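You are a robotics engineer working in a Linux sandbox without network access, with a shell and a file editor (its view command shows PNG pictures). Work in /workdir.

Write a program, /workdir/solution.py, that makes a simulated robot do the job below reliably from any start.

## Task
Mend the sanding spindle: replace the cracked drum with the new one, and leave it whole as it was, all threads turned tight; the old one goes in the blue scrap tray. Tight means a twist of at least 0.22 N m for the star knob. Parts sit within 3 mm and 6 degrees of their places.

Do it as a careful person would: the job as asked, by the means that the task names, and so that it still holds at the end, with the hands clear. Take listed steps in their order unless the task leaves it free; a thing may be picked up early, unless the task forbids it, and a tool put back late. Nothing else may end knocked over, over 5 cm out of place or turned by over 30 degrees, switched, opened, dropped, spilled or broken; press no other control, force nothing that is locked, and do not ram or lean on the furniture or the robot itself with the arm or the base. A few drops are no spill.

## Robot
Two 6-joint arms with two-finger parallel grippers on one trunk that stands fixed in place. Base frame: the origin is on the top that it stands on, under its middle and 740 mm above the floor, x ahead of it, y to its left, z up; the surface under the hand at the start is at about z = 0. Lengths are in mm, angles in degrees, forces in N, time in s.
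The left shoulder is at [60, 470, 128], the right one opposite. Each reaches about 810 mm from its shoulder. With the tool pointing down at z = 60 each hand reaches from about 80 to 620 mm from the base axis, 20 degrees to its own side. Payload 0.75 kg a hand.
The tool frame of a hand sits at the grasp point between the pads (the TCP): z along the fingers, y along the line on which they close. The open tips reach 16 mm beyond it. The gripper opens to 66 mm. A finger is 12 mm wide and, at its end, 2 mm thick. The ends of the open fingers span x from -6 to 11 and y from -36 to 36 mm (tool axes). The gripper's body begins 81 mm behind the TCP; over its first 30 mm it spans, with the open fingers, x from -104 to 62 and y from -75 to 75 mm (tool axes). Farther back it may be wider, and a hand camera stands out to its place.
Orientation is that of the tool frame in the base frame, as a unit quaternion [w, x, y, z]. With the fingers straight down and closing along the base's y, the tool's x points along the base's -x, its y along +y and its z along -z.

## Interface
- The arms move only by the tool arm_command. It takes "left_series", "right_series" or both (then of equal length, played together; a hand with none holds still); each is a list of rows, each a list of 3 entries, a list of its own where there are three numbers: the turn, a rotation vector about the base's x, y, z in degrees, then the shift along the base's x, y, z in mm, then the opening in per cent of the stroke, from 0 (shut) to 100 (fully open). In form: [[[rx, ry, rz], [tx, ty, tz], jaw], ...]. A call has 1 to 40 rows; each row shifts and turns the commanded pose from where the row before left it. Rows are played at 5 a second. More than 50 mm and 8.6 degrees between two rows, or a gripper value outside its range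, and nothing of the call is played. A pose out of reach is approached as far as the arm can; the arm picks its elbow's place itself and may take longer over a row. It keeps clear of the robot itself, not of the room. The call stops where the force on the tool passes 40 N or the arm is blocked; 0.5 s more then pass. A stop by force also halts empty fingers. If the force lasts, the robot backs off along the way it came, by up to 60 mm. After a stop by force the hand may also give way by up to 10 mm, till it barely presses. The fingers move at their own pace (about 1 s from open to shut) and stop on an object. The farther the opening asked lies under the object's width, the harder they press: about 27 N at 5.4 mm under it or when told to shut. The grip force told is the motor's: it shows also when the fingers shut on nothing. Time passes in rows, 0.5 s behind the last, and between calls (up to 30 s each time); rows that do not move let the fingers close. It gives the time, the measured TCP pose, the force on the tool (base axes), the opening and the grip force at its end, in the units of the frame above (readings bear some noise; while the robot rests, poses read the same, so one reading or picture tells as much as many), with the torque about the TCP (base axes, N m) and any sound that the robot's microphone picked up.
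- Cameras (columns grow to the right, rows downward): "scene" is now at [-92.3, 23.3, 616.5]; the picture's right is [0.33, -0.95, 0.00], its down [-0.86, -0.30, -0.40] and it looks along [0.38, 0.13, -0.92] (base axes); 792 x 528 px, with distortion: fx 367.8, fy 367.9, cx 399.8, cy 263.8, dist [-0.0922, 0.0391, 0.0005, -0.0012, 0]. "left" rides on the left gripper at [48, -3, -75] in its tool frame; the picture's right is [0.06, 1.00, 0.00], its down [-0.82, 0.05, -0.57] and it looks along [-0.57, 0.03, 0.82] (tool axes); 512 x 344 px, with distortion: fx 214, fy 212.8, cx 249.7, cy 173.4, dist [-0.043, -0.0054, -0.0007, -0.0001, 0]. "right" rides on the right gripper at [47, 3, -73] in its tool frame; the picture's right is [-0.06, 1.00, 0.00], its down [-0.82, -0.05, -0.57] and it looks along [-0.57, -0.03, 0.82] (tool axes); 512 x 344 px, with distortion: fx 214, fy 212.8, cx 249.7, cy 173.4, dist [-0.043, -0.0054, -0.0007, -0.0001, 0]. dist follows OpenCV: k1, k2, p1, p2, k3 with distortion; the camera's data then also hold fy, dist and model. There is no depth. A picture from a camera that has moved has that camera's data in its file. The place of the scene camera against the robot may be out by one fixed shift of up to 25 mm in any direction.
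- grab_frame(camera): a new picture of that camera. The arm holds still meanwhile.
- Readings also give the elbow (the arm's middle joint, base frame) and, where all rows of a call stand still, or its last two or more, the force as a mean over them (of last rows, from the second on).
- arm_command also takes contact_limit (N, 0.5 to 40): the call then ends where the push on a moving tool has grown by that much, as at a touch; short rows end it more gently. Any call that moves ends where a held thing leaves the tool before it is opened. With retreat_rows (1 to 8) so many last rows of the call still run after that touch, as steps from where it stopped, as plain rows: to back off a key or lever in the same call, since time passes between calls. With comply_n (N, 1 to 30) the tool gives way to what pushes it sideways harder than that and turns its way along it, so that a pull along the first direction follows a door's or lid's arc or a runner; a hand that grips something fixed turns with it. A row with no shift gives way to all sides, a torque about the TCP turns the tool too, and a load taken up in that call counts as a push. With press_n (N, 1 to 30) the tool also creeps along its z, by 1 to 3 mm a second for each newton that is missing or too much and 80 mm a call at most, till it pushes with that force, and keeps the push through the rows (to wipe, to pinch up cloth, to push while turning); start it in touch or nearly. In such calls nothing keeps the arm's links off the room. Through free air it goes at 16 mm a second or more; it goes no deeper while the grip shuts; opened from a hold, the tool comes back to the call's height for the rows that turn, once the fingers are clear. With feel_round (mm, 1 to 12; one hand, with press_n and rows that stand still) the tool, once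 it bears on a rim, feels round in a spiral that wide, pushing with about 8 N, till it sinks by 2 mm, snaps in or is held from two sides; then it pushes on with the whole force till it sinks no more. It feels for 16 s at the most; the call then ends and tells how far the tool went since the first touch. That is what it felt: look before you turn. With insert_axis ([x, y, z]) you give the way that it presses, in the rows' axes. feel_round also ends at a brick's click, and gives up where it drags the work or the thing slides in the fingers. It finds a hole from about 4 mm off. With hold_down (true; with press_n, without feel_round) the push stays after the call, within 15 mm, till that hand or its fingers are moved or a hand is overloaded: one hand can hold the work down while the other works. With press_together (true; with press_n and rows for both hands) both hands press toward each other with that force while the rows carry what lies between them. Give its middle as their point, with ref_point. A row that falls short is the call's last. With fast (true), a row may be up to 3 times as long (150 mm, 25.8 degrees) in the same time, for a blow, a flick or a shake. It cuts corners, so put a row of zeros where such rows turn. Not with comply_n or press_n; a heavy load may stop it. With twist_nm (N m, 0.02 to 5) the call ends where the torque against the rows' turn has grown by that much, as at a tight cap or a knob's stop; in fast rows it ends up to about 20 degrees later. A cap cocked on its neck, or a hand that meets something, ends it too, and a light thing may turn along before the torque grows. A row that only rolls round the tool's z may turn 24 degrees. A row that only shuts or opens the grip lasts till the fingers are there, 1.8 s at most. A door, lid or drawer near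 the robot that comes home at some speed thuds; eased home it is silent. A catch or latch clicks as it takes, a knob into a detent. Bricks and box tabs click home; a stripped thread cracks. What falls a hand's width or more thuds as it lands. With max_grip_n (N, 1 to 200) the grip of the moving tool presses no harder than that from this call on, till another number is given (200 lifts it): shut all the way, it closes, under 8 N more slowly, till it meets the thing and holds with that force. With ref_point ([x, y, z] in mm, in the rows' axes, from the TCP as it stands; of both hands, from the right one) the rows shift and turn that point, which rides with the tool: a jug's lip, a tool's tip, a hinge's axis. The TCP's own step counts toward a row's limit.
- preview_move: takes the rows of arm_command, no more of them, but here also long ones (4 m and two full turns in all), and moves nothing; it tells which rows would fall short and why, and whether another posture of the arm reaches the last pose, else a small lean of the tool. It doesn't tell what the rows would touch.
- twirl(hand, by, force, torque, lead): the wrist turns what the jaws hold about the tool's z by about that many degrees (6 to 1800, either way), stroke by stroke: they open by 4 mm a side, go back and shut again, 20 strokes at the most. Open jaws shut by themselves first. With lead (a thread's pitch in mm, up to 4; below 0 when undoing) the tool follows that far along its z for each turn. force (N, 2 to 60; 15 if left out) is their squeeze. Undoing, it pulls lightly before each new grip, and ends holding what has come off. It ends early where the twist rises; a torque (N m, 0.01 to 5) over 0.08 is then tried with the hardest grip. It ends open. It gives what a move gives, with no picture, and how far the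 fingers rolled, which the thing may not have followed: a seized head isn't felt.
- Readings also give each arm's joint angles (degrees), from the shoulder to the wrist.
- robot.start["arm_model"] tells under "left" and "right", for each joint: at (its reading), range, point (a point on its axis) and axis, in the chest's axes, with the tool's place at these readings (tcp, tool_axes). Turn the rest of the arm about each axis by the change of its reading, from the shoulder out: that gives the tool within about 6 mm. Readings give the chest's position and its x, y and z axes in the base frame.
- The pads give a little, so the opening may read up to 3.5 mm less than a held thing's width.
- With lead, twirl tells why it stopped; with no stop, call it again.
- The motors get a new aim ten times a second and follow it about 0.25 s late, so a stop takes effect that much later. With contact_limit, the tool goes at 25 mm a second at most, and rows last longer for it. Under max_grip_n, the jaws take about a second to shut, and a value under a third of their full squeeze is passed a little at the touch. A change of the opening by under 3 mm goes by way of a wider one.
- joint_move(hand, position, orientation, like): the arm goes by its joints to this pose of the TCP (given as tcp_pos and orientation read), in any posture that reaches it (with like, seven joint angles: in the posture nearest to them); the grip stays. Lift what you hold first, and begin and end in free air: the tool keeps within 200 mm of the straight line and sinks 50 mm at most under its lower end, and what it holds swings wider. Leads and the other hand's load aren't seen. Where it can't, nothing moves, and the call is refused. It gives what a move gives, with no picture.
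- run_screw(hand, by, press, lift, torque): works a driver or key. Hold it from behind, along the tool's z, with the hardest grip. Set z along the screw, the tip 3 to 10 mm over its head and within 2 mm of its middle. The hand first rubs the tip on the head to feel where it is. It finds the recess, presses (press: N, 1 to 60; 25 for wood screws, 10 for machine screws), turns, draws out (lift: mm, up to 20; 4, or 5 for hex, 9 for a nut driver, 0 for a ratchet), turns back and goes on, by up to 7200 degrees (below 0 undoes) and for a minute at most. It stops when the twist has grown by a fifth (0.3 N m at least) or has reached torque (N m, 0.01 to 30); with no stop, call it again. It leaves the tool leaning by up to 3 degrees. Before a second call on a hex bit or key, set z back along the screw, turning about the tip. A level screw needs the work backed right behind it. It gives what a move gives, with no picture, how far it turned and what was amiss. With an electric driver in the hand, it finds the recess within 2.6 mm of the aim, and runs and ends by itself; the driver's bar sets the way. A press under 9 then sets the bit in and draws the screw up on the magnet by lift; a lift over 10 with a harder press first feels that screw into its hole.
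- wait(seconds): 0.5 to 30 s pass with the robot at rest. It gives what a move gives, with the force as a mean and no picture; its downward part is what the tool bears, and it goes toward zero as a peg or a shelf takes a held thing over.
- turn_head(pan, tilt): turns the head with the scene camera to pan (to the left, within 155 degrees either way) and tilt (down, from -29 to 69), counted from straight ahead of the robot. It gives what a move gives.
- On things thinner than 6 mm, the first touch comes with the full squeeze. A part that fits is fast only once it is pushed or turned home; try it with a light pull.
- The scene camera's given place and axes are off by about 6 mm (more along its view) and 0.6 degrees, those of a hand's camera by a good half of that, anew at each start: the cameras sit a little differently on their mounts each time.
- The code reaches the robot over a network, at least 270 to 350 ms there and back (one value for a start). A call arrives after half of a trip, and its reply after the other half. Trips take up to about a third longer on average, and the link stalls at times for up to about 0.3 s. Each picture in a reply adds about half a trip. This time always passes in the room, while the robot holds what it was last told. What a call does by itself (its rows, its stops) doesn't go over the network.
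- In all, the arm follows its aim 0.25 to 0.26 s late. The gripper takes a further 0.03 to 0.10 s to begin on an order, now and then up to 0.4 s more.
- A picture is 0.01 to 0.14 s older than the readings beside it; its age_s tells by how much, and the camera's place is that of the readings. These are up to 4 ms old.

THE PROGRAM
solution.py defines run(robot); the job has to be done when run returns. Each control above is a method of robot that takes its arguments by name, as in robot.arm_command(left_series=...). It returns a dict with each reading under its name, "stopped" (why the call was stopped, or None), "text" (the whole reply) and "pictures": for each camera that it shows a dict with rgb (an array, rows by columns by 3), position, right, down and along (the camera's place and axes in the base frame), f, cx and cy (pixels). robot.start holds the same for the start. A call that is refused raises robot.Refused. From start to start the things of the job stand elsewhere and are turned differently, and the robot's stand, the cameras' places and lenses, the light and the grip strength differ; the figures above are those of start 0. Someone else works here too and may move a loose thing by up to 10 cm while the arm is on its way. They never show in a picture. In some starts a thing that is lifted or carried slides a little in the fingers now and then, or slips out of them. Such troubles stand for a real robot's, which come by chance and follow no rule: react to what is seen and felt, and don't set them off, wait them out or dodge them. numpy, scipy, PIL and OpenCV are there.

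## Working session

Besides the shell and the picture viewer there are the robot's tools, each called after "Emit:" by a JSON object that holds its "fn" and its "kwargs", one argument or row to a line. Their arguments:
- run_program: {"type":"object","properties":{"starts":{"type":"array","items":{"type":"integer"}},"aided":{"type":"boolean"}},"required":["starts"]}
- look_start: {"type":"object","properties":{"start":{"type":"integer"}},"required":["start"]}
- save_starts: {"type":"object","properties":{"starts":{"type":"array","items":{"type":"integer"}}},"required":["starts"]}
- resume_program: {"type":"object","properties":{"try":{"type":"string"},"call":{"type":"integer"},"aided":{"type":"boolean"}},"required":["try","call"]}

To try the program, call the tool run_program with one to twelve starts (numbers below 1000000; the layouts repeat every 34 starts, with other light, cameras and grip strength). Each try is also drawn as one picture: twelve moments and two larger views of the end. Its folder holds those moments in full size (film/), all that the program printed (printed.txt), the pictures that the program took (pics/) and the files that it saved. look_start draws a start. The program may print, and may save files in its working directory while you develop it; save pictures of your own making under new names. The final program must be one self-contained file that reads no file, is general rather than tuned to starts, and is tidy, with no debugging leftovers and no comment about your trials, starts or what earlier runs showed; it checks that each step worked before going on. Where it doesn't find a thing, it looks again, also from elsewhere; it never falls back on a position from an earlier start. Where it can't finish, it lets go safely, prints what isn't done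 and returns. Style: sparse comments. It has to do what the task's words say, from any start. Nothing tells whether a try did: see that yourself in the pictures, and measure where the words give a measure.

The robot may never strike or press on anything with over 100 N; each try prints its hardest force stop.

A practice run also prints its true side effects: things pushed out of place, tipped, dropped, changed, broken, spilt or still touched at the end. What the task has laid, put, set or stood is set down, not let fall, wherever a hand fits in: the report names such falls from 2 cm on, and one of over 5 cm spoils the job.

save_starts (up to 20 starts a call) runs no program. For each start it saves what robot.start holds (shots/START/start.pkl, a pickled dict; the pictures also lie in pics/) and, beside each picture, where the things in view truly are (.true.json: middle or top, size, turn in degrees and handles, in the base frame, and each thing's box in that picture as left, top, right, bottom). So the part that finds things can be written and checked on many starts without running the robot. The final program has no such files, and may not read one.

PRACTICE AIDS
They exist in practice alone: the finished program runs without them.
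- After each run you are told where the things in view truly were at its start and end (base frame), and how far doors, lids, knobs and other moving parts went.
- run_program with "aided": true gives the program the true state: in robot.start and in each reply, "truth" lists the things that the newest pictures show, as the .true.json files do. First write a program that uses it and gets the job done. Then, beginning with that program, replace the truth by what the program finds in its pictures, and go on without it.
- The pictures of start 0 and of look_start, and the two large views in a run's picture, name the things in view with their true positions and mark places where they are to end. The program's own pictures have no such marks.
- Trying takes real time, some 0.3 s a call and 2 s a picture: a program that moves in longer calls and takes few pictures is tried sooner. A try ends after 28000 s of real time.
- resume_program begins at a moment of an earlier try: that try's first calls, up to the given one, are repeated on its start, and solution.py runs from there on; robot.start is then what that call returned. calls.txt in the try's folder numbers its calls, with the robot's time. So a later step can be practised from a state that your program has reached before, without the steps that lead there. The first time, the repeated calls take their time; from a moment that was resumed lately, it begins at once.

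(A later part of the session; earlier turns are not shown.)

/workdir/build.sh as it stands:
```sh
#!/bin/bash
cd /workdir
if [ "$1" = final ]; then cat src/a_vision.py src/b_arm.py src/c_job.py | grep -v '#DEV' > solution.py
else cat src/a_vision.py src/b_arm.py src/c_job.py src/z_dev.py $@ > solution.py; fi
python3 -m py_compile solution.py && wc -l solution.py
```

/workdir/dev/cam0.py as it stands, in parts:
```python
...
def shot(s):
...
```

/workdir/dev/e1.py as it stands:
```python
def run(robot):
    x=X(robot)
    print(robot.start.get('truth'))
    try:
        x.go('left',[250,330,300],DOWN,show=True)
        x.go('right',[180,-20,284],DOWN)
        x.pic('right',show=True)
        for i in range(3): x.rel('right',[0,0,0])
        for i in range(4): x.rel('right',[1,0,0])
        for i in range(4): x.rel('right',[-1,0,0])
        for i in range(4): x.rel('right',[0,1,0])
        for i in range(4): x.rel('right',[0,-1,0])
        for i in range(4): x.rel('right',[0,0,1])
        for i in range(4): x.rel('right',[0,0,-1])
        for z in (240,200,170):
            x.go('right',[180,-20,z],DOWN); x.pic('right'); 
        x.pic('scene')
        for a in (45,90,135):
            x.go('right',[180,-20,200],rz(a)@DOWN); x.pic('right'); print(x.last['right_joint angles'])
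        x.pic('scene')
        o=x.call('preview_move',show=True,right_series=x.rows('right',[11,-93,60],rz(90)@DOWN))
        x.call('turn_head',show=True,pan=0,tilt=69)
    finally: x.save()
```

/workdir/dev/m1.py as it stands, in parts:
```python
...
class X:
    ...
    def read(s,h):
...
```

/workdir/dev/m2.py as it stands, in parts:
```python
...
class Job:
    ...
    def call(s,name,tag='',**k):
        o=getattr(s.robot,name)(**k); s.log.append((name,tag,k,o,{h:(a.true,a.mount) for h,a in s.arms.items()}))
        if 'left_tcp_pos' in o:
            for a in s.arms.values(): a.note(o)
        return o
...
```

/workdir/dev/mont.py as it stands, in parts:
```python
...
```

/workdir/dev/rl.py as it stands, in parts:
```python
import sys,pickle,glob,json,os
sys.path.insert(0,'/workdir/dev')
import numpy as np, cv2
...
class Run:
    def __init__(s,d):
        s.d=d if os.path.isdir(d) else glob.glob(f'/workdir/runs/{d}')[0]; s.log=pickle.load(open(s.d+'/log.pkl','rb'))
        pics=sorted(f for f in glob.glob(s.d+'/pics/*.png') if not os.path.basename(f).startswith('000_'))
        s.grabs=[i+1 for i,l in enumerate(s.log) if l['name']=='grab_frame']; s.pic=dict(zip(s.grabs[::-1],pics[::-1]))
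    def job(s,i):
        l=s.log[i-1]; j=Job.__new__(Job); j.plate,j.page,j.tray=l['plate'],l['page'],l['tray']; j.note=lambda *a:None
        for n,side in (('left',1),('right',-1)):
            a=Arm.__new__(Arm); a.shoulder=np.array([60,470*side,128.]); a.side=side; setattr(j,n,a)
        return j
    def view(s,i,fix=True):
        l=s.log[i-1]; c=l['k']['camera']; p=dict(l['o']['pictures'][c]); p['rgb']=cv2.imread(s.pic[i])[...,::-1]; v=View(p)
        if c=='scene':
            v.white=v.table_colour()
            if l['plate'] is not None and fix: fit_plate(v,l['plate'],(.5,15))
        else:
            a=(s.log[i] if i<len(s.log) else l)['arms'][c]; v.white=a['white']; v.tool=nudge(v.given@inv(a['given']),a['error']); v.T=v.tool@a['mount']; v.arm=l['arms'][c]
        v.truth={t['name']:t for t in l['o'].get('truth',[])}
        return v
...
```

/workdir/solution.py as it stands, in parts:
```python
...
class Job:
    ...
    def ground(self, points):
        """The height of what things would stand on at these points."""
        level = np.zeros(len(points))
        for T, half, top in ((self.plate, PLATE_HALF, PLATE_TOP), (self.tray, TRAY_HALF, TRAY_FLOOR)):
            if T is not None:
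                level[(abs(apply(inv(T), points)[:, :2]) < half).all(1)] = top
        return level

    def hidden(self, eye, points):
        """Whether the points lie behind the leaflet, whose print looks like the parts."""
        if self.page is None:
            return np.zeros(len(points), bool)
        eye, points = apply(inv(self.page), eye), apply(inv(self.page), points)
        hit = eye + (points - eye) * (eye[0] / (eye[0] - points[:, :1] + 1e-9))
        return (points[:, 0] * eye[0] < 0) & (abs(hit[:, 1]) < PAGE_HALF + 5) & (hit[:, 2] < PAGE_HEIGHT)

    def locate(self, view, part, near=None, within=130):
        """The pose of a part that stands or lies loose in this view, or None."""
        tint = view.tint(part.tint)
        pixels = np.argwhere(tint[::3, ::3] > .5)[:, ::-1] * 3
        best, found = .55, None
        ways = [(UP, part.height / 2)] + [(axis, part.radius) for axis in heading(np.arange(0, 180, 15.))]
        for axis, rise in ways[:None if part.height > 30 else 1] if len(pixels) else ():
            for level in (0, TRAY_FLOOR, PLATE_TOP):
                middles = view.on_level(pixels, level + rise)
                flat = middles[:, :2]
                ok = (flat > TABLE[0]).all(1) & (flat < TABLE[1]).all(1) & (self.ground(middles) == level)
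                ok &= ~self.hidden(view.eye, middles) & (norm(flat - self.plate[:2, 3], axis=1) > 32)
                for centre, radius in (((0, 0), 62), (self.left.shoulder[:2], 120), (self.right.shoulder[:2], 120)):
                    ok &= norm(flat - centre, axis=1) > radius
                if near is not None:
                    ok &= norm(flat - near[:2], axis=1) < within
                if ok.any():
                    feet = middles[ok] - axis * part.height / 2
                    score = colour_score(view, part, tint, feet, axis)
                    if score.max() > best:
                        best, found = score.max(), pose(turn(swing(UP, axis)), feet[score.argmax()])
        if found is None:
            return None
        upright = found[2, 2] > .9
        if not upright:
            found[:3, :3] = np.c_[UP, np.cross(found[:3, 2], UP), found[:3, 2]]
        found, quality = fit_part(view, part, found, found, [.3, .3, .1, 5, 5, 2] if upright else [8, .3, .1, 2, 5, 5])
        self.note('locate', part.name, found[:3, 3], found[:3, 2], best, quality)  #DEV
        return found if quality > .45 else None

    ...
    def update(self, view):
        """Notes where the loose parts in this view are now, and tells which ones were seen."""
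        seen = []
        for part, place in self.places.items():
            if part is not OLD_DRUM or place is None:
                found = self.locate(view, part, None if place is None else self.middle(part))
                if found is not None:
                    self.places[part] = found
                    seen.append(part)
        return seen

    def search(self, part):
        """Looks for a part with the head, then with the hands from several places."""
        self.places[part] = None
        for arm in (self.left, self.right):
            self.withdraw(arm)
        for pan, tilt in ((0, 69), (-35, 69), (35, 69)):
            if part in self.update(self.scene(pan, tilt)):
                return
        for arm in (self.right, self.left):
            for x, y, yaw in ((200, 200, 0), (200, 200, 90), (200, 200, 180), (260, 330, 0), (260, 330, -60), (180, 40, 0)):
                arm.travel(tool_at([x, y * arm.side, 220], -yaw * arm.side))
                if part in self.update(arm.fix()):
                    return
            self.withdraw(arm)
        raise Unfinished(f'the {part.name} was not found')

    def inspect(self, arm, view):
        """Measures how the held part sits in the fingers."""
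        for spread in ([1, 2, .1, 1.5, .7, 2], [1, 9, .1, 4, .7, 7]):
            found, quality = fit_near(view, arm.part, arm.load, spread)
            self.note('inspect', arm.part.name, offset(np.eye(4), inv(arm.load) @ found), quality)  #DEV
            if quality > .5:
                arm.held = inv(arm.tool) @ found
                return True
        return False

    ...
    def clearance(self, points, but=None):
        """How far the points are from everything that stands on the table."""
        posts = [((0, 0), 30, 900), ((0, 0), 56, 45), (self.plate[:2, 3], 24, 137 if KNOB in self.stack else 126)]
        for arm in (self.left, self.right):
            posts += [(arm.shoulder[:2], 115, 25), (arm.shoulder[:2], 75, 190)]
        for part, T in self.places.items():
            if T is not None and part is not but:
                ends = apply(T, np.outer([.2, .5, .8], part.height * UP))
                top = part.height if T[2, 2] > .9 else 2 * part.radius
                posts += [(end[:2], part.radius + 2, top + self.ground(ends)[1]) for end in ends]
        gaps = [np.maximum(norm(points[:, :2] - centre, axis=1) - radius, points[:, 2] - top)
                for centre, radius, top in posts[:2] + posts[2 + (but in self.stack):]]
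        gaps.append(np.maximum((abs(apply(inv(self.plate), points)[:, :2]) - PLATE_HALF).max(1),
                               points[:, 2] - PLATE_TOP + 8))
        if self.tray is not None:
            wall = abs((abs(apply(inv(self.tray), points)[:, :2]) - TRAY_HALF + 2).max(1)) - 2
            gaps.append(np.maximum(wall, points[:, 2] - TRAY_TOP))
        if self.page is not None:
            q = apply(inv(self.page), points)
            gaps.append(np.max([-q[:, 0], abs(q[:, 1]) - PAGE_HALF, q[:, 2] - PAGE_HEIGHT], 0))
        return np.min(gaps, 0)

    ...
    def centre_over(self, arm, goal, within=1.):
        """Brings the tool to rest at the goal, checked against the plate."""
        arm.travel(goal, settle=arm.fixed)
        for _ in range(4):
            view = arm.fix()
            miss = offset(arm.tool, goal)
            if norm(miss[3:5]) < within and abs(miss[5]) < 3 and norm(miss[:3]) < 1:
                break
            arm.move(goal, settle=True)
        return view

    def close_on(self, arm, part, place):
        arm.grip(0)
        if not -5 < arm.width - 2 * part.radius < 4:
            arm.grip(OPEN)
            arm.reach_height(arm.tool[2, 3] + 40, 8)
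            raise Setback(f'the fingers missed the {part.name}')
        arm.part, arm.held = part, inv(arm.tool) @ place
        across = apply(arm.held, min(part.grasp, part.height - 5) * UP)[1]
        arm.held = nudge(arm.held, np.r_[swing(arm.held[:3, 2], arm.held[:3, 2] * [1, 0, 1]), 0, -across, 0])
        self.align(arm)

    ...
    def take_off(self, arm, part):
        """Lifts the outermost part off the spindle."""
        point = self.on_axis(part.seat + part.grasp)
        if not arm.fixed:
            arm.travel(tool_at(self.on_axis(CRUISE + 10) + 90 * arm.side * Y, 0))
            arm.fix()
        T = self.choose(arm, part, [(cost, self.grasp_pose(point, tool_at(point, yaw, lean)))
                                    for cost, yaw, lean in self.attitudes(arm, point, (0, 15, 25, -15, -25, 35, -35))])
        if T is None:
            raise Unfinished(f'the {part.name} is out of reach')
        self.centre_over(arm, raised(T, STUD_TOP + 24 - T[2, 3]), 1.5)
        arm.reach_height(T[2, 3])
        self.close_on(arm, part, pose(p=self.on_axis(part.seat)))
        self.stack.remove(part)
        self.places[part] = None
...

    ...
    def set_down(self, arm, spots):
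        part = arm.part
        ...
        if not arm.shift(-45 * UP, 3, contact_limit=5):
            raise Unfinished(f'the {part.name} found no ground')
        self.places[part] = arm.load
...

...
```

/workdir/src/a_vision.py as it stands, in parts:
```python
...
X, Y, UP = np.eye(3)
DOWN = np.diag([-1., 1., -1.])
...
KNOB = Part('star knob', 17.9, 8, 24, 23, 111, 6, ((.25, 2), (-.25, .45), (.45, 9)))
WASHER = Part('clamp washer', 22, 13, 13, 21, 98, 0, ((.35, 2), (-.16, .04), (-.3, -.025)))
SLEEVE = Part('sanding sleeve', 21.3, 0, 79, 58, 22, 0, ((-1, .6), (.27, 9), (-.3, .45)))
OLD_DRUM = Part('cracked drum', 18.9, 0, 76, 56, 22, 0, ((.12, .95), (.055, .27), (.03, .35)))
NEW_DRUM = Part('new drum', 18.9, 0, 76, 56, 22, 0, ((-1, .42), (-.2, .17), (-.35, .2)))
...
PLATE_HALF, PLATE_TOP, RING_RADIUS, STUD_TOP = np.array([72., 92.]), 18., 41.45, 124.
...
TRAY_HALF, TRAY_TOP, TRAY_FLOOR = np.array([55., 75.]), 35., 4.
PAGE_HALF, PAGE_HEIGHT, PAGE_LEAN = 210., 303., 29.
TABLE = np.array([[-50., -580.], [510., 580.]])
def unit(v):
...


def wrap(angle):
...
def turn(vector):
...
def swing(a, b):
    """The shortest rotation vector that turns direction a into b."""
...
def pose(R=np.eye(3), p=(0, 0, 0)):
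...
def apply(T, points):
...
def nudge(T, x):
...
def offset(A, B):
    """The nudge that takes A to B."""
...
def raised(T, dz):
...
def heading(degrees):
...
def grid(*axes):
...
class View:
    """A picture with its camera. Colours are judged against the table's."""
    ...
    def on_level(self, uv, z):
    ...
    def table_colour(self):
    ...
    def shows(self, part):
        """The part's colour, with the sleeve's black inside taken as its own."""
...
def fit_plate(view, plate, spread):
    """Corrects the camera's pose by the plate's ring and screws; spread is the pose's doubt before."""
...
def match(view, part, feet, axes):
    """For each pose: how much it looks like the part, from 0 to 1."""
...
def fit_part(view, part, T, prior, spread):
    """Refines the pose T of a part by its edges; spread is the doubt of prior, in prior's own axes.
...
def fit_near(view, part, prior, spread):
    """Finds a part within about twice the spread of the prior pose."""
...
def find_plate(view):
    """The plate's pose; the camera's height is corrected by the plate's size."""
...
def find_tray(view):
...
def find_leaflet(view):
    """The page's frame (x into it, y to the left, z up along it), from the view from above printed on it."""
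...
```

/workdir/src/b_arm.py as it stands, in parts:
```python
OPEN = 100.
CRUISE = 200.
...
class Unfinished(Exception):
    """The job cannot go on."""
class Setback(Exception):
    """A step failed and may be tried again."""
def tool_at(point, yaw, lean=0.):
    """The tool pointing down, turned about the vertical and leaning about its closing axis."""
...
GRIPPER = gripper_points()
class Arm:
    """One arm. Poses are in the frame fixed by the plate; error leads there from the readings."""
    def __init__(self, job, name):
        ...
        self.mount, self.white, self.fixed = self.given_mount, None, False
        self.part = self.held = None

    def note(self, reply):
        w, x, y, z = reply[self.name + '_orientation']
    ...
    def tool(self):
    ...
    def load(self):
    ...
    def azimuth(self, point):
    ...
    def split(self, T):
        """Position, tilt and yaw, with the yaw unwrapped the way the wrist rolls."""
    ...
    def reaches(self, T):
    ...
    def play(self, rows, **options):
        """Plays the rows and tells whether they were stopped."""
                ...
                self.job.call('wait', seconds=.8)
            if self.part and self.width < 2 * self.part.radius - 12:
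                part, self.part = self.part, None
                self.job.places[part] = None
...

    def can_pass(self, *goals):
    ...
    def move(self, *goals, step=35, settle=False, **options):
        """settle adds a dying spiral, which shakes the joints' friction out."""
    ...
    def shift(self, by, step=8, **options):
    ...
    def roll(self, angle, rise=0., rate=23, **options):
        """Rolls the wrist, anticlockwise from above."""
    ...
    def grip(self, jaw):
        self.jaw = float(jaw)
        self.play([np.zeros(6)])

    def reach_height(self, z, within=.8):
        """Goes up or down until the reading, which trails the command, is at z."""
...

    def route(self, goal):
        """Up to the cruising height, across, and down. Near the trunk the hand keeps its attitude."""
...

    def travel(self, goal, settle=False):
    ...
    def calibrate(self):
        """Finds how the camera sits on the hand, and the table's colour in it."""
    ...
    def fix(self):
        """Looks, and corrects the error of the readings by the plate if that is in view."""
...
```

```bash
cd /workdir && cp -r src src_009 && python3 - <<'E'
import re
s=open('src/b_arm.py').read()
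s=s.replace("""        self.part = self.held = None

    def note""","""        self.part = self.held = self.span = None

    def note""")
s=s.replace("""            if self.part and self.width < 2 * self.part.radius - 12:
""","""            if self.part and self.width < self.span - 3.5:
""")
a=s.index("    def reach_height"); b=s.index("    def route")
s=s[:a]+'''    def lower(self, z, beyond=0.):
        """Goes down to z, or to the touch up to beyond under it, and tells how far over z it ends.

        The first stretch of each go is blind, as the joints' friction reads like a touch while it builds up."""
        for _ in range(8):
            start = self.tool[2, 3]
            if start - z > 3:
                self.shift(-min(12, start - z + 3) * UP, 6)
            left = self.tool[2, 3] - z + beyond
            stopped = left > .8 and self.shift(-left * UP, 4, contact_limit=6)
            if not stopped or self.tool[2, 3] < z + 3 or start - self.tool[2, 3] < 2.5:
                break
        return self.tool[2, 3] - z

    def rise(self, z):
        """Goes straight up to at least z."""
        for _ in range(3):
            if self.tool[2, 3] >= z:
                return
            if self.shift((z - self.tool[2, 3] + 12) * UP, 12):
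                break
        raise Setback(f'the {self.name} hand was held back')

'''+s[b:]
open('src/b_arm.py','w').write(s)
E
cat > src/c_job.py <<'E'


PITCH, STROKE, THREAD_START, TWIST = 1.5, 300., 120., .36
ORDER = [NEW_DRUM, SLEEVE, WASHER, KNOB]


def rest_height(part):
    """Where a part's foot comes to rest when it is put on the spindle."""
    return THREAD_START if part is KNOB else part.seat


class Job:
    """stack holds the parts on the spindle from below, places the poses of loose ones (None: not known)."""

    def __init__(self, robot):
        self.robot = robot
        self.arms = self.left, self.right = Arm(self, 'left'), Arm(self, 'right')
        self.plate = self.tray = self.page = None
        self.stack, self.places, self.tight = [OLD_DRUM, SLEEVE, WASHER, KNOB], {NEW_DRUM: None}, False

    def call(self, name, **arguments):
        reply = getattr(self.robot, name)(**arguments)
        if 'left_tcp_pos' in reply:
            for arm in self.arms:
                arm.note(reply)
        return reply

    def on_axis(self, z):
        return self.plate[:3, 3] + z * UP

    # Looking

    def scene(self, pan=0, tilt=69):
        self.call('turn_head', pan=pan, tilt=tilt)
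        view = View(self.call('grab_frame', camera='scene')['pictures']['scene'])
        view.white = view.table_colour()
        view.on_plate = self.plate is not None and fit_plate(view, self.plate, (.5, 15))
        return view

    def survey(self):
        for pan, tilt in ((0, 69), (-20, 62), (20, 62), (0, 50)):
            view = self.scene(pan, tilt)
            self.plate = find_plate(view) if self.plate is None else self.plate
            if self.plate is not None:
                self.tray = find_tray(view) if self.tray is None else self.tray
                self.page = find_leaflet(view) if self.page is None else self.page
                self.update(view)
                if self.tray is not None and self.page is not None:
                    return
        if self.plate is None or self.tray is None:
            raise Unfinished(f'the {"spindle" if self.plate is None else "scrap tray"} was not found')

    def ground(self, points):
        """The height of what things would stand on at these points."""
        level = np.zeros(len(points))
        for T, half, top in ((self.plate, PLATE_HALF, PLATE_TOP), (self.tray, TRAY_HALF, TRAY_FLOOR)):
            if T is not None:
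                level[(abs(apply(inv(T), points)[:, :2]) < half).all(1)] = top
        return level

    def hidden(self, eye, points):
        """Whether the points lie behind the leaflet, whose print looks like the parts."""
        if self.page is None:
            return np.zeros(len(points), bool)
        eye, points = apply(inv(self.page), eye), apply(inv(self.page), points)
        hit = eye + (points - eye) * (eye[0] / (eye[0] - points[:, :1] + 1e-9))
        return (points[:, 0] * eye[0] < 0) & (abs(hit[:, 1]) < PAGE_HALF + 5) & (hit[:, 2] < PAGE_HEIGHT)

    def locate(self, view, part, near=None, within=130):
        """The pose of a part that stands or lies loose in this view, or None."""
        tint = cv2.dilate(view.shows(part), np.ones((9, 9), np.uint8)) if part is WASHER else view.shows(part)
        stride = 2 if part is WASHER else 3
        pixels = np.argwhere(tint[::stride, ::stride] > .5)[:, ::-1] * stride
        ways = [(UP, (part.rim + part.height) / 2, (part.rim + part.height) / 2)]
        if part.height > 30:
            ways += [(axis, part.height / 2, part.radius) for axis in heading(np.arange(0, 180, 15.))]
        taken = [(self.plate[:2, 3], 32), ((0, 0), 62)] + [(arm.shoulder[:2], 120) for arm in self.arms]
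        best, found = .6, None
        for axis, along, rise in ways if len(pixels) else ():
            for level in (0, TRAY_FLOOR, PLATE_TOP):
                middles = view.on_level(pixels, level + rise)
                flat = middles[:, :2]
                ok = (flat > TABLE[0]).all(1) & (flat < TABLE[1]).all(1) & (self.ground(middles) == level)
                ok &= (unit(view.eye - middles)[:, 2] > .45) & ~self.hidden(view.eye, middles)
                for centre, radius in taken:
                    ok &= norm(flat - centre, axis=1) > radius
                if near is not None:
                    ok &= norm(flat - near[:2], axis=1) < within
                if ok.any():
                    feet = middles[ok] - axis * along
                    score = match(view, part, feet, axis) - (0 if axis is UP else .06)
                    if score.max() > best:
                        best, found = score.max(), pose(turn(swing(UP, axis)), feet[score.argmax()])
        if found is None:
            return None
        upright = found[2, 2] > .9
        if not upright:
            found[:3, :3] = np.c_[UP, np.cross(found[:3, 2], UP), found[:3, 2]]
        spread = [.3, .3, .1, 5, 5, 1.5] if upright else [8, .3, .1, 1.5, 5, 5]
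        found, quality = fit_part(view, part, found, found, spread)
        self.note('locate', part.name, found[:3, 3], found[:3, 2], best, quality)  #DEV
        return found if best + quality > (.9 if part is OLD_DRUM else 1.33) else None

    def middle(self, part):
        return apply(self.places[part], part.height / 2 * UP)

    def scrapped(self):
        return self.places.get(OLD_DRUM) is not None and \
            (abs(apply(inv(self.tray), self.middle(OLD_DRUM))) < [*TRAY_HALF - 12, 50]).all()

    def update(self, view):
        """Notes where the loose parts in this view are now, and tells which ones were seen."""
        seen = []
        for part, place in self.places.items():
            found = self.locate(view, part, None if place is None else self.middle(part))
            if found is not None:
                self.places[part] = found
                seen.append(part)
        return seen

    def on_spindle(self, view, part, z):
        """Whether this view shows the part on the spindle with its foot at about z."""
        feet = self.on_axis(z) + grid([-2, 0, 2], [-2, 0, 2], [-2, 0, 2])
        score = match(view, part, feet, UP).max()
        self.note('on_spindle', part.name, score)  #DEV
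        return score > (.7 if part is WASHER else .5)

    def overlook(self, arm):
        """A view of the spindle from the empty hand."""
        self.withdraw(self.other(arm))
        arm.travel(tool_at(self.on_axis(CRUISE) + [-20, 60 * arm.side, 0], -30 * arm.side))
        arm.grip(OPEN)
        return arm.fix()

    def search(self, part):
        """Looks for a part with the head, on the spindle, then with the hands from several places."""
        for arm in self.arms:
            self.withdraw(arm)
        for pan, tilt in ((0, 69), (-35, 69), (35, 69)):
            if part in self.update(self.scene(pan, tilt)):
                return
        view = self.overlook(self.right)
        if self.on_spindle(view, part, rest_height(part)):
            self.stack.append(part)
            del self.places[part]
            return
        for arm in (self.right, self.left):
            self.withdraw(self.other(arm))
            for x, y, yaw in ((180, 40, 0), (200, 200, 0), (200, 200, 90), (200, 200, 180),
                              (260, 330, 0), (260, 330, -60)):
                arm.travel(tool_at([x, y * arm.side, 220], -yaw * arm.side))
                if part in self.update(arm.fix()):
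                    return
        raise Unfinished(f'the {part.name} was not found')

    def inspect(self, arm, view):
        """Measures how the held part sits in the fingers."""
        for spread in ([1, 2, .1, 1.5, .7, 2], [1, 9, .1, 4, .7, 7]):
            found, quality = fit_near(view, arm.part, arm.load, spread)
            self.note('inspect', arm.part.name, offset(np.eye(4), inv(arm.load) @ found), quality)  #DEV
            if quality > .5:
                arm.held = inv(arm.tool) @ found
                return True
        return False

    # Planning

    def other(self, arm):
        return self.left if arm is self.right else self.right

    def hand_for(self, part):
        """The arm on the tray's side takes the cracked drum, the other one all else."""
        near_tray = self.left if self.tray[1, 3] > self.plate[1, 3] else self.right
        return near_tray if part is OLD_DRUM else self.other(near_tray)

    def clearance(self, points, but=None):
        """How far the points are from everything that stands on the table."""
        posts = [((0, 0), 30, 900), ((0, 0), 56, 45)]
        if but != 'spindle':
            posts.append((self.plate[:2, 3], 24, 145 if KNOB in self.stack else 126))
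        for arm in self.arms:
            posts += [(arm.shoulder[:2], 115, 25), (arm.shoulder[:2], 75, 190)]
        for part, T in self.places.items():
            if T is not None and part is not but:
                ends = apply(T, np.outer([.2, .5, .8], part.height * UP))
                top = part.height if T[2, 2] > .9 else 2 * part.radius
                posts += [(end[:2], part.radius + 2, top + self.ground(ends)[1]) for end in ends]
        gaps = [np.maximum(norm(points[:, :2] - centre, axis=1) - radius, points[:, 2] - top)
                for centre, radius, top in posts]
        gaps.append(np.maximum((abs(apply(inv(self.plate), points)[:, :2]) - PLATE_HALF).max(1),
                               points[:, 2] - PLATE_TOP + 8))
        wall = abs((abs(apply(inv(self.tray), points)[:, :2]) - TRAY_HALF + 2).max(1)) - 2
        gaps.append(np.maximum(wall, points[:, 2] - TRAY_TOP))
        if self.page is not None:
            q = apply(inv(self.page), points)
            gaps.append(np.max([-q[:, 0], abs(q[:, 1]) - PAGE_HALF, q[:, 2] - PAGE_HEIGHT], 0))
        return np.min(gaps, 0)

    def choose(self, arm, options, but=None):
        """The cheapest of the (cost, tool pose) options that is free and in reach, or None."""
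        ranked = []
        for cost, T in options:
            if arm.reaches(T) and arm.reaches(raised(T, CRUISE - T[2, 3])):
                points = apply(T, GRIPPER)
                gap = min(self.clearance(points, but).min(), points[:, 2].min() + 25)
                if gap > 3:
                    ranked.append((cost + 3 * max(0, 25 - gap), T))
        for _, T in sorted(ranked, key=lambda option: option[0])[:40]:
            if arm.can_pass(*arm.route(T)):
                return T
        return None

    def yaws(self, point):
        """Yaws with their cost: least where the hand's camera faces the plate."""
        dx, dy = self.plate[:2, 3] - point[:2]
        liked = np.degrees(np.arctan2(dy, dx)) if np.hypot(dx, dy) > 30 else 0
        return [(.1 * abs(wrap(yaw - liked)), yaw) for yaw in range(-180, 180, 10)]

    def grasps(self, part, place):
        """Options for taking a part. One that lies is taken at a slant, so that it can be stood up."""
        if place[2, 2] > .9:
            point = apply(place, part.grasp * UP)
            leans = (0, 15, -15, 25, -25, 35, -35) if part.height > 30 else (0, 12, -12, 24, -24)
            options = [(cost + 3 * abs(lean) + 20 * (lean < 0), tool_at(point, yaw, lean))
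                       for lean in leans for cost, yaw in self.yaws(point)]
        else:
            along = np.degrees(np.arctan2(place[1, 2], place[0, 2]))
            options = [(20 * (way > 0), tool_at(apply(place, (part.height / 2 + 12 * end) * UP) + 2 * UP,
                                                along + 180 * (end != way), 45 * way))
                       for end in (1, -1) for way in (1, -1)]
        return [(cost, T @ pose(p=-3 * X)) for cost, T in options]

    def holds(self, arm, foot):
        """Options for holding the part in the hand upright, with its foot there."""
        return [(cost, pose(turn(yaw * UP), foot) @ inv(arm.held)) for cost, yaw in self.yaws(foot)]

    def free_spots(self, arm):
        """Places on the bare table, best first, with room for the hand and in reach of the arm to come."""
        spots = grid(np.arange(40, 281, 12), np.arange(-420, 421, 12), [0])
        away = norm(spots - self.plate[:3, 3], axis=1)
        merit = np.minimum(self.clearance(spots), 65) - .06 * away - 100 * (self.ground(spots) > 0) \
            - np.maximum(0, 165 - norm(spots, axis=1)) - .5 * np.maximum(0, 165 - away)
        for hand in (arm, self.hand_for(arm.part)):
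            reach = norm(spots[:, :2] - hand.shoulder[:2], axis=1)
            merit -= .5 * np.maximum(0, 215 - reach) + .4 * np.maximum(0, reach - 480)
        return spots[np.argsort(-merit)[:60:5]]

    # Handling

    def withdraw(self, arm):
        if norm(offset(arm.tool, arm.rest)[3:]) > 25:
            arm.travel(arm.rest)
        if not arm.part:
            arm.grip(OPEN)

    def assign(self, part, place, but):
        """The arm that is to take a part, and its grasp."""
        for arm in (self.hand_for(part), self.other(self.hand_for(part))):
            self.withdraw(self.other(arm))
            if not arm.fixed:
                self.overlook(arm)
            T = self.choose(arm, self.grasps(part, place), but)
            if T is not None:
                return arm, T
        raise Unfinished(f'the {part.name} is out of reach')

    def centre_over(self, arm, goal):
        """Brings the tool to rest at the goal, checked against the plate."""
        arm.travel(goal, settle=True)
        for _ in range(3):
            view = arm.fix()
            miss = offset(arm.tool, goal)
            if norm(miss[3:5]) < 1.5 and abs(miss[5]) < 4 and norm(miss[:3]) < 1.3:
                break
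            arm.move(goal, settle=True)
        return view

    def close_on(self, arm, part, place):
        arm.grip(0)
        if not -5 < arm.width - 2 * part.radius < 4:
            arm.grip(OPEN)
            raise Setback(f'the fingers missed the {part.name}')
        held = inv(arm.tool) @ place
        if held[2, 2] > 0:
            held = held @ pose(DOWN, part.height * UP)
        z = unit(held[:3, 2] * [1, 0, 1])
        arm.part, arm.span = part, arm.width
        arm.held = pose(np.c_[np.cross(Y, z), Y, z], held[:3, 3] * [1, 0, 1])

    def release(self, arm):
        arm.part = None
        arm.grip(OPEN)

    def take_off(self, part):
        """Lifts the outermost part off the spindle."""
        place = pose(p=self.on_axis(part.seat))
        arm, T = self.assign(part, place, 'spindle')
        view = self.centre_over(arm, raised(T, STUD_TOP + 26 - T[2, 3]))
        self.on_spindle(view, part, part.seat)  #DEV
        if arm.lower(T[2, 3]) > 4:
            raise Setback(f'the fingers did not get down to the {part.name}')
        self.close_on(arm, part, place)
        self.stack.remove(part)
        arm.rise(arm.tool[2, 3] + STUD_TOP + 18 - part.seat)

    def over_knob(self, arm, z, yaw):
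        self.overlook(arm)
        self.centre_over(arm, tool_at(self.on_axis(STUD_TOP + 44), 0))
        arm.move(tool_at(self.on_axis(STUD_TOP + 44), yaw))
        arm.move(tool_at(self.on_axis(z + KNOB.grasp), yaw), step=10, settle=True)

    def unscrew(self):
        """Turns the knob, stroke by stroke, until a light pull lifts it."""
        arm = self.hand_for(KNOB)
        self.over_knob(arm, KNOB.seat + 1, arm.azimuth(self.on_axis(0)) - STROKE / 2)
        for stroke in range(1, 15):
            self.close_on(arm, KNOB, pose(p=self.on_axis(KNOB.seat)))
            arm.part, before = None, arm.split(arm.tool)[5]
            nearly_off = stroke * STROKE * PITCH / 360 > THREAD_START - KNOB.seat
            arm.roll(STROKE, PITCH * STROKE / 360, **(dict(twist_nm=.45) if nearly_off else {}))
            self.peek(arm)  #DEV
            if nearly_off:
                self.close_on(arm, KNOB, pose(p=self.on_axis(THREAD_START)))
                self.stack.remove(KNOB)
                arm.shift(16 * UP, 4)
                if arm.load[2, 3] > THREAD_START + 4:
                    arm.rise(arm.tool[2, 3] + 20)
                    return
                self.stack.append(KNOB)
                arm.part = None
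                arm.shift(-16 * UP)
            arm.grip(85)
            arm.roll(before - arm.split(arm.tool)[5])
        raise Unfinished('the star knob does not come off')

    def pick(self, part):
        """Takes a loose part, looking at it again on the way."""
        place = self.places[part]
        arm, T = self.assign(part, place, part)
        upright = place[2, 2] > .9
        top = place[2, 3] + (part.height if upright else part.radius)
        for height, settle in ((CRUISE - 30, False), (top + 32, True)):
            hover = T if upright else tool_at(T[:3, 3], arm.split(T)[5])
            arm.travel(raised(hover, height - T[2, 3]), settle)
            before = self.middle(part)
            if part not in self.update(arm.fix()):
                self.places[part] = None
                raise Setback(f'the {part.name} is no longer where it was')
            moved = self.middle(part) - before
            if norm(moved[:2]) > 14 or abs(self.places[part][:3, 2] @ place[:3, 2]) < .98:
                return
            T = nudge(T, np.r_[0, 0, 0, moved])
        if not upright or norm(offset(arm.tool, T)[3:5]) > 1.5:
            arm.move(raised(T, height - T[2, 3]), settle=True)
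        if arm.lower(T[2, 3]) > 6:
            raise Setback(f'the fingers did not get down to the {part.name}')
        self.close_on(arm, part, self.places[part])
        del self.places[part]
        arm.rise(arm.tool[2, 3] + 25)

    def set_down(self, arm, spots):
        """Stands the held part on the first of the spots that the arm can reach; tells whether there is one."""
        part = arm.part
        T = next((T for T in (self.choose(arm, self.holds(arm, spot)) for spot in spots) if T is not None), None)
        if T is None:
            return False
        place = T @ arm.held
        arm.travel(raised(T, 45))
        self.inspect(arm, arm.fix())
        T = place @ inv(arm.held)
        arm.move(raised(T, 30), step=8)
        if abs(arm.lower(T[2, 3], 25)) > 20:
            arm.rise(T[2, 3] + 50)
            raise Setback(f'the {part.name} found no ground')
        self.places[part] = pose(p=[*arm.load[:2, 3], place[2, 3]])
        self.release(arm)
        arm.rise(place[2, 3] + part.height + 40)
        self.update(arm.fix())
        return True

    def scrap(self, arm):
        for pan in (0, 20 * np.sign(self.tray[1, 3])):
            tray = find_tray(self.scene(pan))
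            if tray is not None:
                self.tray = tray
                break
        return self.set_down(arm, [apply(self.tray, [0, y, TRAY_FLOOR]) for y in (0, -25, 25)])

    def present(self, arm, place):
        """Brings the held part to rest at this pose, by what the camera shows."""
        arm.travel(place @ inv(arm.held), settle=True)
        for _ in range(5):
            self.inspect(arm, arm.fix())
            miss = offset(arm.load, place)
            self.note('present', miss)  #DEV
            if norm(miss[3:5]) < .7 and norm(miss[:2]) < .9:
                break
            arm.move(place @ inv(arm.held), settle=True)

    def put_on(self, arm):
        """Slides the held part down the spindle; tells whether the arm can get it there."""
        part, z = arm.part, rest_height(arm.part)
        options = self.holds(arm, self.on_axis(STUD_TOP + 14))
        if part is KNOB:
            if arm is not self.hand_for(KNOB) or arm.held[2, 2] > -.99:
                return False
            options = [(-cost, T) for cost, T in options]
        T = self.choose(arm, options, 'spindle')
        if T is None:
            return False
        self.present(arm, T @ arm.held)
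        short = arm.lower(arm.tool[2, 3] - arm.load[2, 3] + z, 15)
        self.note('down', short)  #DEV
        if short > 3:
            self.inspect(arm, arm.fix())
        if arm.load[2, 3] > z + 3:
            arm.play([np.zeros(6)] * 3, press_n=8, feel_round=4)
            short = arm.lower(arm.tool[2, 3] - arm.load[2, 3] + z, 15)
            self.note('down', short)  #DEV
            if short > 8:
                arm.rise(arm.tool[2, 3] + STUD_TOP + 14 - arm.load[2, 3])
                raise Setback(f'the {part.name} did not go on')
        self.peek(arm)  #DEV
        if part is KNOB:
            self.stack.append(part)
            arm.part = None
            self.screw_down(arm)
            return True
        self.release(arm)
        self.stack.append(part)
        arm.rise(STUD_TOP + 30)
        self.on_spindle(arm.fix(), part, z)
        return True

    def screw_down(self, arm):
        end = arm.azimuth(self.on_axis(0)) - STROKE / 2
        arm.shift(-8 * UP)
        for stroke in range(12):
            arm.grip(0)
            angle = end - arm.split(arm.tool)[5]
            stopped = arm.roll(angle, PITCH * angle / 360, 23 if stroke < 5 else 5, twist_nm=.3)
            self.peek(arm)  #DEV
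            arm.grip(85)
            if stopped:
                break
            arm.roll(STROKE)
        self.tight = True
        self.release(arm)
        arm.rise(STUD_TOP + 44)

    def deliver(self, arm):
        """Takes the held part where it belongs now, or else stands it on the table."""
        self.inspect(arm, arm.fix())
        due = self.stack + [arm.part] == ORDER[:len(self.stack) + 1]
        if not (arm.part is OLD_DRUM and self.scrap(arm) or due and self.put_on(arm)
                or self.set_down(arm, self.free_spots(arm))):
            raise Unfinished(f'there is no place for the {arm.part.name}')

    def review(self):
        for arm in self.arms:
            self.withdraw(arm)
        view = self.scene()
        self.update(view)
        self.on_spindle(view, KNOB, KNOB.seat)
        return True

    def step(self):
        """Does what comes next, and tells whether the job is done."""
        holding = [arm for arm in self.arms if arm.part]
        lost = [part for part, place in self.places.items() if place is None]
        if holding:
            self.deliver(holding[0])
        elif lost:
            self.search(lost[0])
        elif self.stack != ORDER[:len(self.stack)]:
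            self.unscrew() if self.stack[-1] is KNOB else self.take_off(self.stack[-1])
        elif not self.scrapped():
            self.pick(OLD_DRUM)
        elif self.stack != ORDER:
            self.pick(ORDER[len(self.stack)])
        else:
            return self.review()
        return False

    def work(self):
        for arm in self.arms:
            arm.calibrate()
        self.survey()
        setbacks = 0
        for _ in range(70):
            try:
                if self.step():
                    return
            except Setback as setback:
                print(f'Trying again: {setback}.')
                self.note('SETBACK', setback)  #DEV
                setbacks += 1
                if setbacks > 6:
                    break
        raise Unfinished('too many steps failed')


def run(robot):
    Job(robot).work()
E
python3 - <<'E'
s=open('/workdir/src/b_arm.py').read()
s=s.replace("""        self.jaw = float(jaw)
        self.play([np.zeros(6)])""","""        if jaw != self.jaw:
            self.jaw = float(jaw)
            self.play([np.zeros(6)])""")
open('/workdir/src/b_arm.py','w').write(s)
s=open('/workdir/dev/rl.py').read()
s=s.replace("setattr(j,n,a)\n","setattr(j,n,a)\n        j.arms=(j.left,j.right)\n")
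open('/workdir/dev/rl.py','w').write(s)
E
./build.sh
cat > dev/t4.py <<'E'
# offline check of parking spots and grasps for all layouts
import sys,time; sys.path.insert(0,'/workdir/dev')
from rl import *
from cam0 import shot
import matplotlib; matplotlib.use('Agg')
E
python3 -c "import matplotlib" 2>&1 | tail -1
cat > dev/t4.py <<'E'
import sys,time; sys.path.insert(0,'/workdir/dev')
from rl import *
from cam0 import shot
class R: pass
Job.note=lambda *a:None; Arm.can_pass=lambda *a:True
for s in range(34):
    d,th=shot(s); r=R(); r.start=d; j=Job(r); v=View(d['pictures']['scene']); v.white=v.table_colour()
    j.plate=find_plate(v); j.tray=find_tray(v); j.page=find_leaflet(v); j.update(v); out=f'{s} drum {j.places[NEW_DRUM][:2,3]}'
    for p in (KNOB,WASHER,SLEEVE):
        j.right.part=p; sp=j.free_spots(j.right)[0]; out+=f' {sp[:2]} r{j.clearance(sp[None])[0]:.0f}'; j.places[p]=pose(p=sp); j.stack.remove(p)
    for p in ORDER:
        T=j.choose(j.right,j.grasps(p,j.places[p]),p)
        out+=' none' if T is None else f' |{j.right.split(T)[5]:.0f} l{norm(j.right.split(T)[3:5]):.0f} g{j.clearance(apply(T,GRIPPER),p).min():.0f}'; del j.places[p]
    print(out.replace('.0',''))
E
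python3 dev/t4.py
```

```text
1193 solution.py
ModuleNotFoundError: No module named 'matplotlib'
0 drum [ 187.79 -211.19] [ 1000 -1920] r69 [ 2440 -2760] r65 [  400 -2520] r65 |90 l0 g28 |60 l0 g54 |100 l0 g28 |70 l0 g48
1 drum [ 167.22 -136.43] [ 2440 -1800] r67 [  880 -1800] r68 [ 1720 -2280] r67 |-80 l0 g26 |90 l0 g30 |60 l0 g54 |110 l0 g39
2 drum [  26.49 -191.68] [ 1600 -1800] r72 [ 2440 -2160] r71 [ 1000 -2400] r65 |10 l0 g25 |70 l0 g46 |130 l0 g25 |80 l0 g35
3 drum [ 179.89 -197.57] [  880 -1800] r66 [ 2680 -2160] r69 [ 1240 -2640] r66 |90 l0 g25 |80 l0 g45 |200 l0 g28 |60 l0 g41
4 drum [  97.79 -222.54] [ 2080 -1800] r69 [ 1840 -2640] r67 [  400 -1560] r67 |90 l0 g27 |40 l0 g41 |90 l0 g55 |100 l0 g34
5 drum [ 1643 -234.33] [ 2320 -1800] r66 [  880 -1800] r71 [ 2440 -2640] r64 |130 l0 g27 |100 l0 g62 |60 l0 g53 |110 l0 g39
6 drum [ 251.65 -168.44] [ 1600 -1800] r71 [  640 -1800] r73 [ 2080 -2520] r67 |100 l0 g27 |90 l0 g43 |50 l0 g29 |80 l0 g35
7 drum [ 128.72 -195.98] [ 2200 -1920] r70 [  400 -1680] r66 [ 1840 -2760] r71 |80 l0 g29 |90 l0 g53 |50 l0 g34 |100 l0 g41
8 drum [   8.94 -232.49] [ 1480 -1920] r73 [  880 -2520] r60 [ 2680 -4080] r73 |50 l0 g27 |-100 l15 g26 |70 l0 g44 |80 l0 g38
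9 drum [ 160.34 -163.76] [ 2560 -1800] r66 [  760 -1800] r65 [ 1840 -2520] r70 |140 l0 g27 |90 l0 g45 |60 l0 g52 |110 l0 g37
10 drum [ 164.44 -218.98] [  760 -1920] r71 [ 2200 -2880] r68 [ 2800 -3600] r67 |80 l0 g31 |100 l0 g26 |100 l0 g41 |60 l0 g59
11 drum [2685 -19.88] [ 1360 -1920] r70 [ 2320 -1920] r70 [  400 -1920] r70 |190 l0 g10 |50 l0 g41 |110 l0 g26 |80 l0 g34
12 drum [ 41.89 -97.39] [ 1720 -2280] r72 [  880 -2160] r65 [ 2200 -3240] r69 |-60 l0 g11 |100 l0 g30 |40 l0 g26 |90 l0 g38
13 drum [ 142.87 -355.70] [ 1720 -1920] r71 [  760 -1920] r74 [ 1720 -2760] r64 |60 l15 g18 |90 l0 g56 |60 l0 g26 |90 l0 g36
14 drum [ 242.31 -157.74] [ 1480 -1800] r76 [  640 -1680] r64 [ 2080 -2400] r65 |110 l0 g24 |100 l0 g41 |40 l0 g26 |80 l0 g42
15 drum [ 218.31 -208.15] [ 1240 -1800] r66 [  400 -1680] r65 [ 1480 -2640] r67 |80 l0 g26 |80 l0 g47 |40 l0 g26 |70 l0 g36
16 drum [  28.87 -146.53] [ 1600 -1920] r71 [ 2440 -2040] r65 [  760 -2280] r71 |-20 l0 g26 |60 l0 g43 |120 l0 g25 |80 l0 g34
17 drum [ 145.73 -155.48] [  520 -1800] r71 [ 1960 -2280] r65 [ 1000 -2520] r67 |10 l0 g29 |70 l0 g31 |100 l0 g36 |50 l0 g51
18 drum [  -6.37 -311.98] [ 2080 -2400] r71 [  400 -1680] r69 [ 1120 -2400] r70 |100 l0 g29 |70 l0 g34 |30 l0 g35 |100 l0 g34
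19 drum [  74.67 -287.16] [ 2080 -1800] r71 [ 1120 -1800] r70 [ 2680 -2400] r65 |70 l0 g41 |110 l0 g46 |70 l0 g26 |100 l0 g35
20 drum [ 110.30 -314.12] [ 1120 -2280] r65 [ 1960 -2400] r65 [  400 -1800] r60 |70 l0 g24 |40 l0 g30 |120 l0 g25 |70 l0 g37
21 drum [  2.97 -90.80] [ 1360 -2280] r69 [  400 -2280] r68 [ 2680 -3840] r68 |260 l15 g13 |-130 l0 g11 |50 l0 g29 |80 l0 g35
22 drum [ 1719 -265.21] [ 2080 -1800] r69 [ 1120 -1800] r73 [  400 -2400] r70 |90 l0 g40 |60 l0 g54 |60 l0 g26 |100 l0 g35
23 drum [ 158.11 -274.49] [ 1840 -1800] r74 [  880 -1800] r74 [ 2680 -2040] r67 |80 l0 g50 |150 l0 g25 |60 l0 g26 |90 l0 g35
24 drum [ 216.40 -207.19] [ 1240 -1800] r72 [  400 -1680] r65 [ 1480 -2640] r67 |80 l0 g27 |80 l0 g47 |40 l0 g26 |70 l0 g42
25 drum [ 206.58 -1330] [ 1240 -1800] r70 [ 2320 -2160] r65 [  400 -1680] r65 |-60 l0 g25 |50 l0 g30 |100 l0 g35 |70 l0 g41
26 drum [  91.90 -219.52] [ 2080 -1800] r69 [ 2800 -2280] r67 [ 1720 -2640] r71 |110 l0 g28 |90 l0 g48 |120 l0 g26 |100 l0 g35
27 drum [ 149.10 -207.80] [  640 -1680] r67 [ 2200 -1680] r60 [ 2200 -2640] r70 |100 l0 g27 |100 l0 g63 |110 l0 g36 |60 l0 g35
28 drum [  54.17 -240.20] [ 1480 -1800] r67 [ 2440 -1800] r68 [  520 -1560] r63 |60 l0 g33 |40 l0 g42 |110 l0 g26 |70 l0 g35
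29 drum [  35.49 -145.40] [ 1720 -1920] r73 [  880 -2160] r67 [ 2200 -2640] r67 |40 l0 g28 |100 l0 g48 |70 l0 g26 |90 l0 g35
30 drum [  26.49 -283.99] [ 2080 -1920] r70 [ 1120 -1920] r69 [ 2800 -2400] r65 |70 l0 g31 |120 l0 g29 |70 l0 g26 |100 l0 g36
31 drum [ 121.49 -257.59] [  400 -2280] r66 [ 2320 -3360] r73 [ 2800 -4200] r73 |80 l0 g28 |90 l0 g31 |200 l0 g19 |50 l0 g59
32 drum [  68.60 -151.76] [ 2320 -2400] r65 [ 1240 -2400] r66 [ 2200 -3240] r65 |-40 l0 g26 |100 l0 g47 |70 l0 g30 |110 l0 g35
33 drum [ 76.93 -83.95] [ 1720 -1800] r73 [  760 -1800] r73 [ 2200 -2520] r67 |-50 l0 g19 |100 l0 g48 |60 l0 g26 |90 l0 g34
```

Emit:
{"fn": "run_program", "kwargs": {
  "starts": [1,8],
  "aided": true
}}

```text
start 1: the program ran to its end; ended at 324 s after 152 calls; force stops 0; side effects: none; picture: runs/010_start1/film.png
truly, at the start (base frame, mm): new drum middle [161.0, -137.0, 38.0], turned 55.0 degrees; sanding sleeve middle [180.0, -20.0, 61.0], turned -90.0 degrees; clamp washer middle [180.0, -20.0, 105.0], turned -90.0 degrees; star knob middle [180.0, -20.0, 123.0], turned -90.0 degrees; blue scrap tray top [120.0, 250.0, 4.0], turned -90.0 degrees; leaflet middle [403.0, -12.0, 133.0], turned -87.0 degrees; scrap tray middle [120.0, 250.0, 18.0], turned -90.0 degrees
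truly, at the end (base frame, mm): new drum middle [161.0, -137.0, 38.0], turned 55.0 degrees; sanding sleeve middle [165.0, -228.0, 39.0], turned 0.0 degrees; clamp washer middle [84.0, -178.0, 7.0], turned -30.0 degrees; star knob middle [237.0, -183.0, 12.0], turned -5.0 degrees; cracked drum middle [180.0, -20.0, 60.0], turned -84.0 degrees; blue scrap tray top [120.0, 250.0, 4.0], turned -90.0 degrees; leaflet middle [403.0, -12.0, 133.0], turned -87.0 degrees; scrap tray middle [120.0, 250.0, 18.0], turned -90.0 degrees
Trying again: the fingers did not get down to the cracked drum.
Trying again: the fingers did not get down to the cracked drum.
Trying again: the fingers did not get down to the cracked drum.
Trying again: the fingers did not get down to the cracked drum.
Trying again: the fingers did not get down to the cracked drum.
Trying again: the fingers did not get down to the cracked drum.
Trying again: the fingers did not get down to the cracked drum.
Traceback (most recent call last):
  File "solution.py", line 1190, in run
    try: _run(robot)
         ~~~~^^^^^^^
  File "solution.py", line 1149, in run
    Job(robot).work()
    ~~~~~~~~~~~~~~~^^
  File "solution.py", line 1145, in work
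    raise Unfinished('too many steps failed')
<run_path>.Unfinished: too many steps failed

start 8: the program ran to its end; ended at 429 s after 200 calls; force stops 0; side effects: none; picture: runs/010_start8/film.png
truly, at the start (base frame, mm): new drum middle [24.0, -227.0, 38.0], turned -144.0 degrees; sanding sleeve middle [180.0, -20.0, 61.0], turned -90.0 degrees; clamp washer middle [180.0, -20.0, 105.0], turned -90.0 degrees; star knob middle [180.0, -20.0, 123.0], turned -90.0 degrees; blue scrap tray top [120.0, 250.0, 4.0], turned -90.0 degrees; leaflet middle [359.0, -131.0, 133.0], turned -103.0 degrees; scrap tray middle [120.0, 250.0, 18.0], turned -90.0 degrees
truly, at the end (base frame, mm): new drum middle [180.0, -20.0, 60.0], turned 169.0 degrees; sanding sleeve middle [284.0, -413.0, 39.0], turned 142.0 degrees; clamp washer middle [102.0, -250.0, 7.0], turned 91.0 degrees; star knob middle [163.0, -187.0, 12.0], turned -53.0 degrees; cracked drum middle [117.0, 248.0, 42.0], turned -103.0 degrees; blue scrap tray top [120.0, 251.0, 4.0], turned -90.0 degrees; scrap tray middle [120.0, 251.0, 18.0], turned -90.0 degrees; leaflet middle [359.0, -131.0, 133.0], turned -103.0 degrees
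Trying again: the fingers did not get down to the clamp washer.
Trying again: the fingers did not get down to the clamp washer.
Trying again: the fingers did not get down to the clamp washer.
Trying again: the fingers did not get down to the clamp washer.
Trying again: the fingers did not get down to the cracked drum.
Trying again: the sanding sleeve is no longer where it was.
Trying again: the sanding sleeve is no longer where it was.
Traceback (most recent call last):
  File "solution.py", line 1190, in run
    try: _run(robot)
         ~~~~^^^^^^^
  File "solution.py", line 1149, in run
    Job(robot).work()
    ~~~~~~~~~~~~~~~^^
  File "solution.py", line 1145, in work
    raise Unfinished('too many steps failed')
<run_path>.Unfinished: too many steps failed
```

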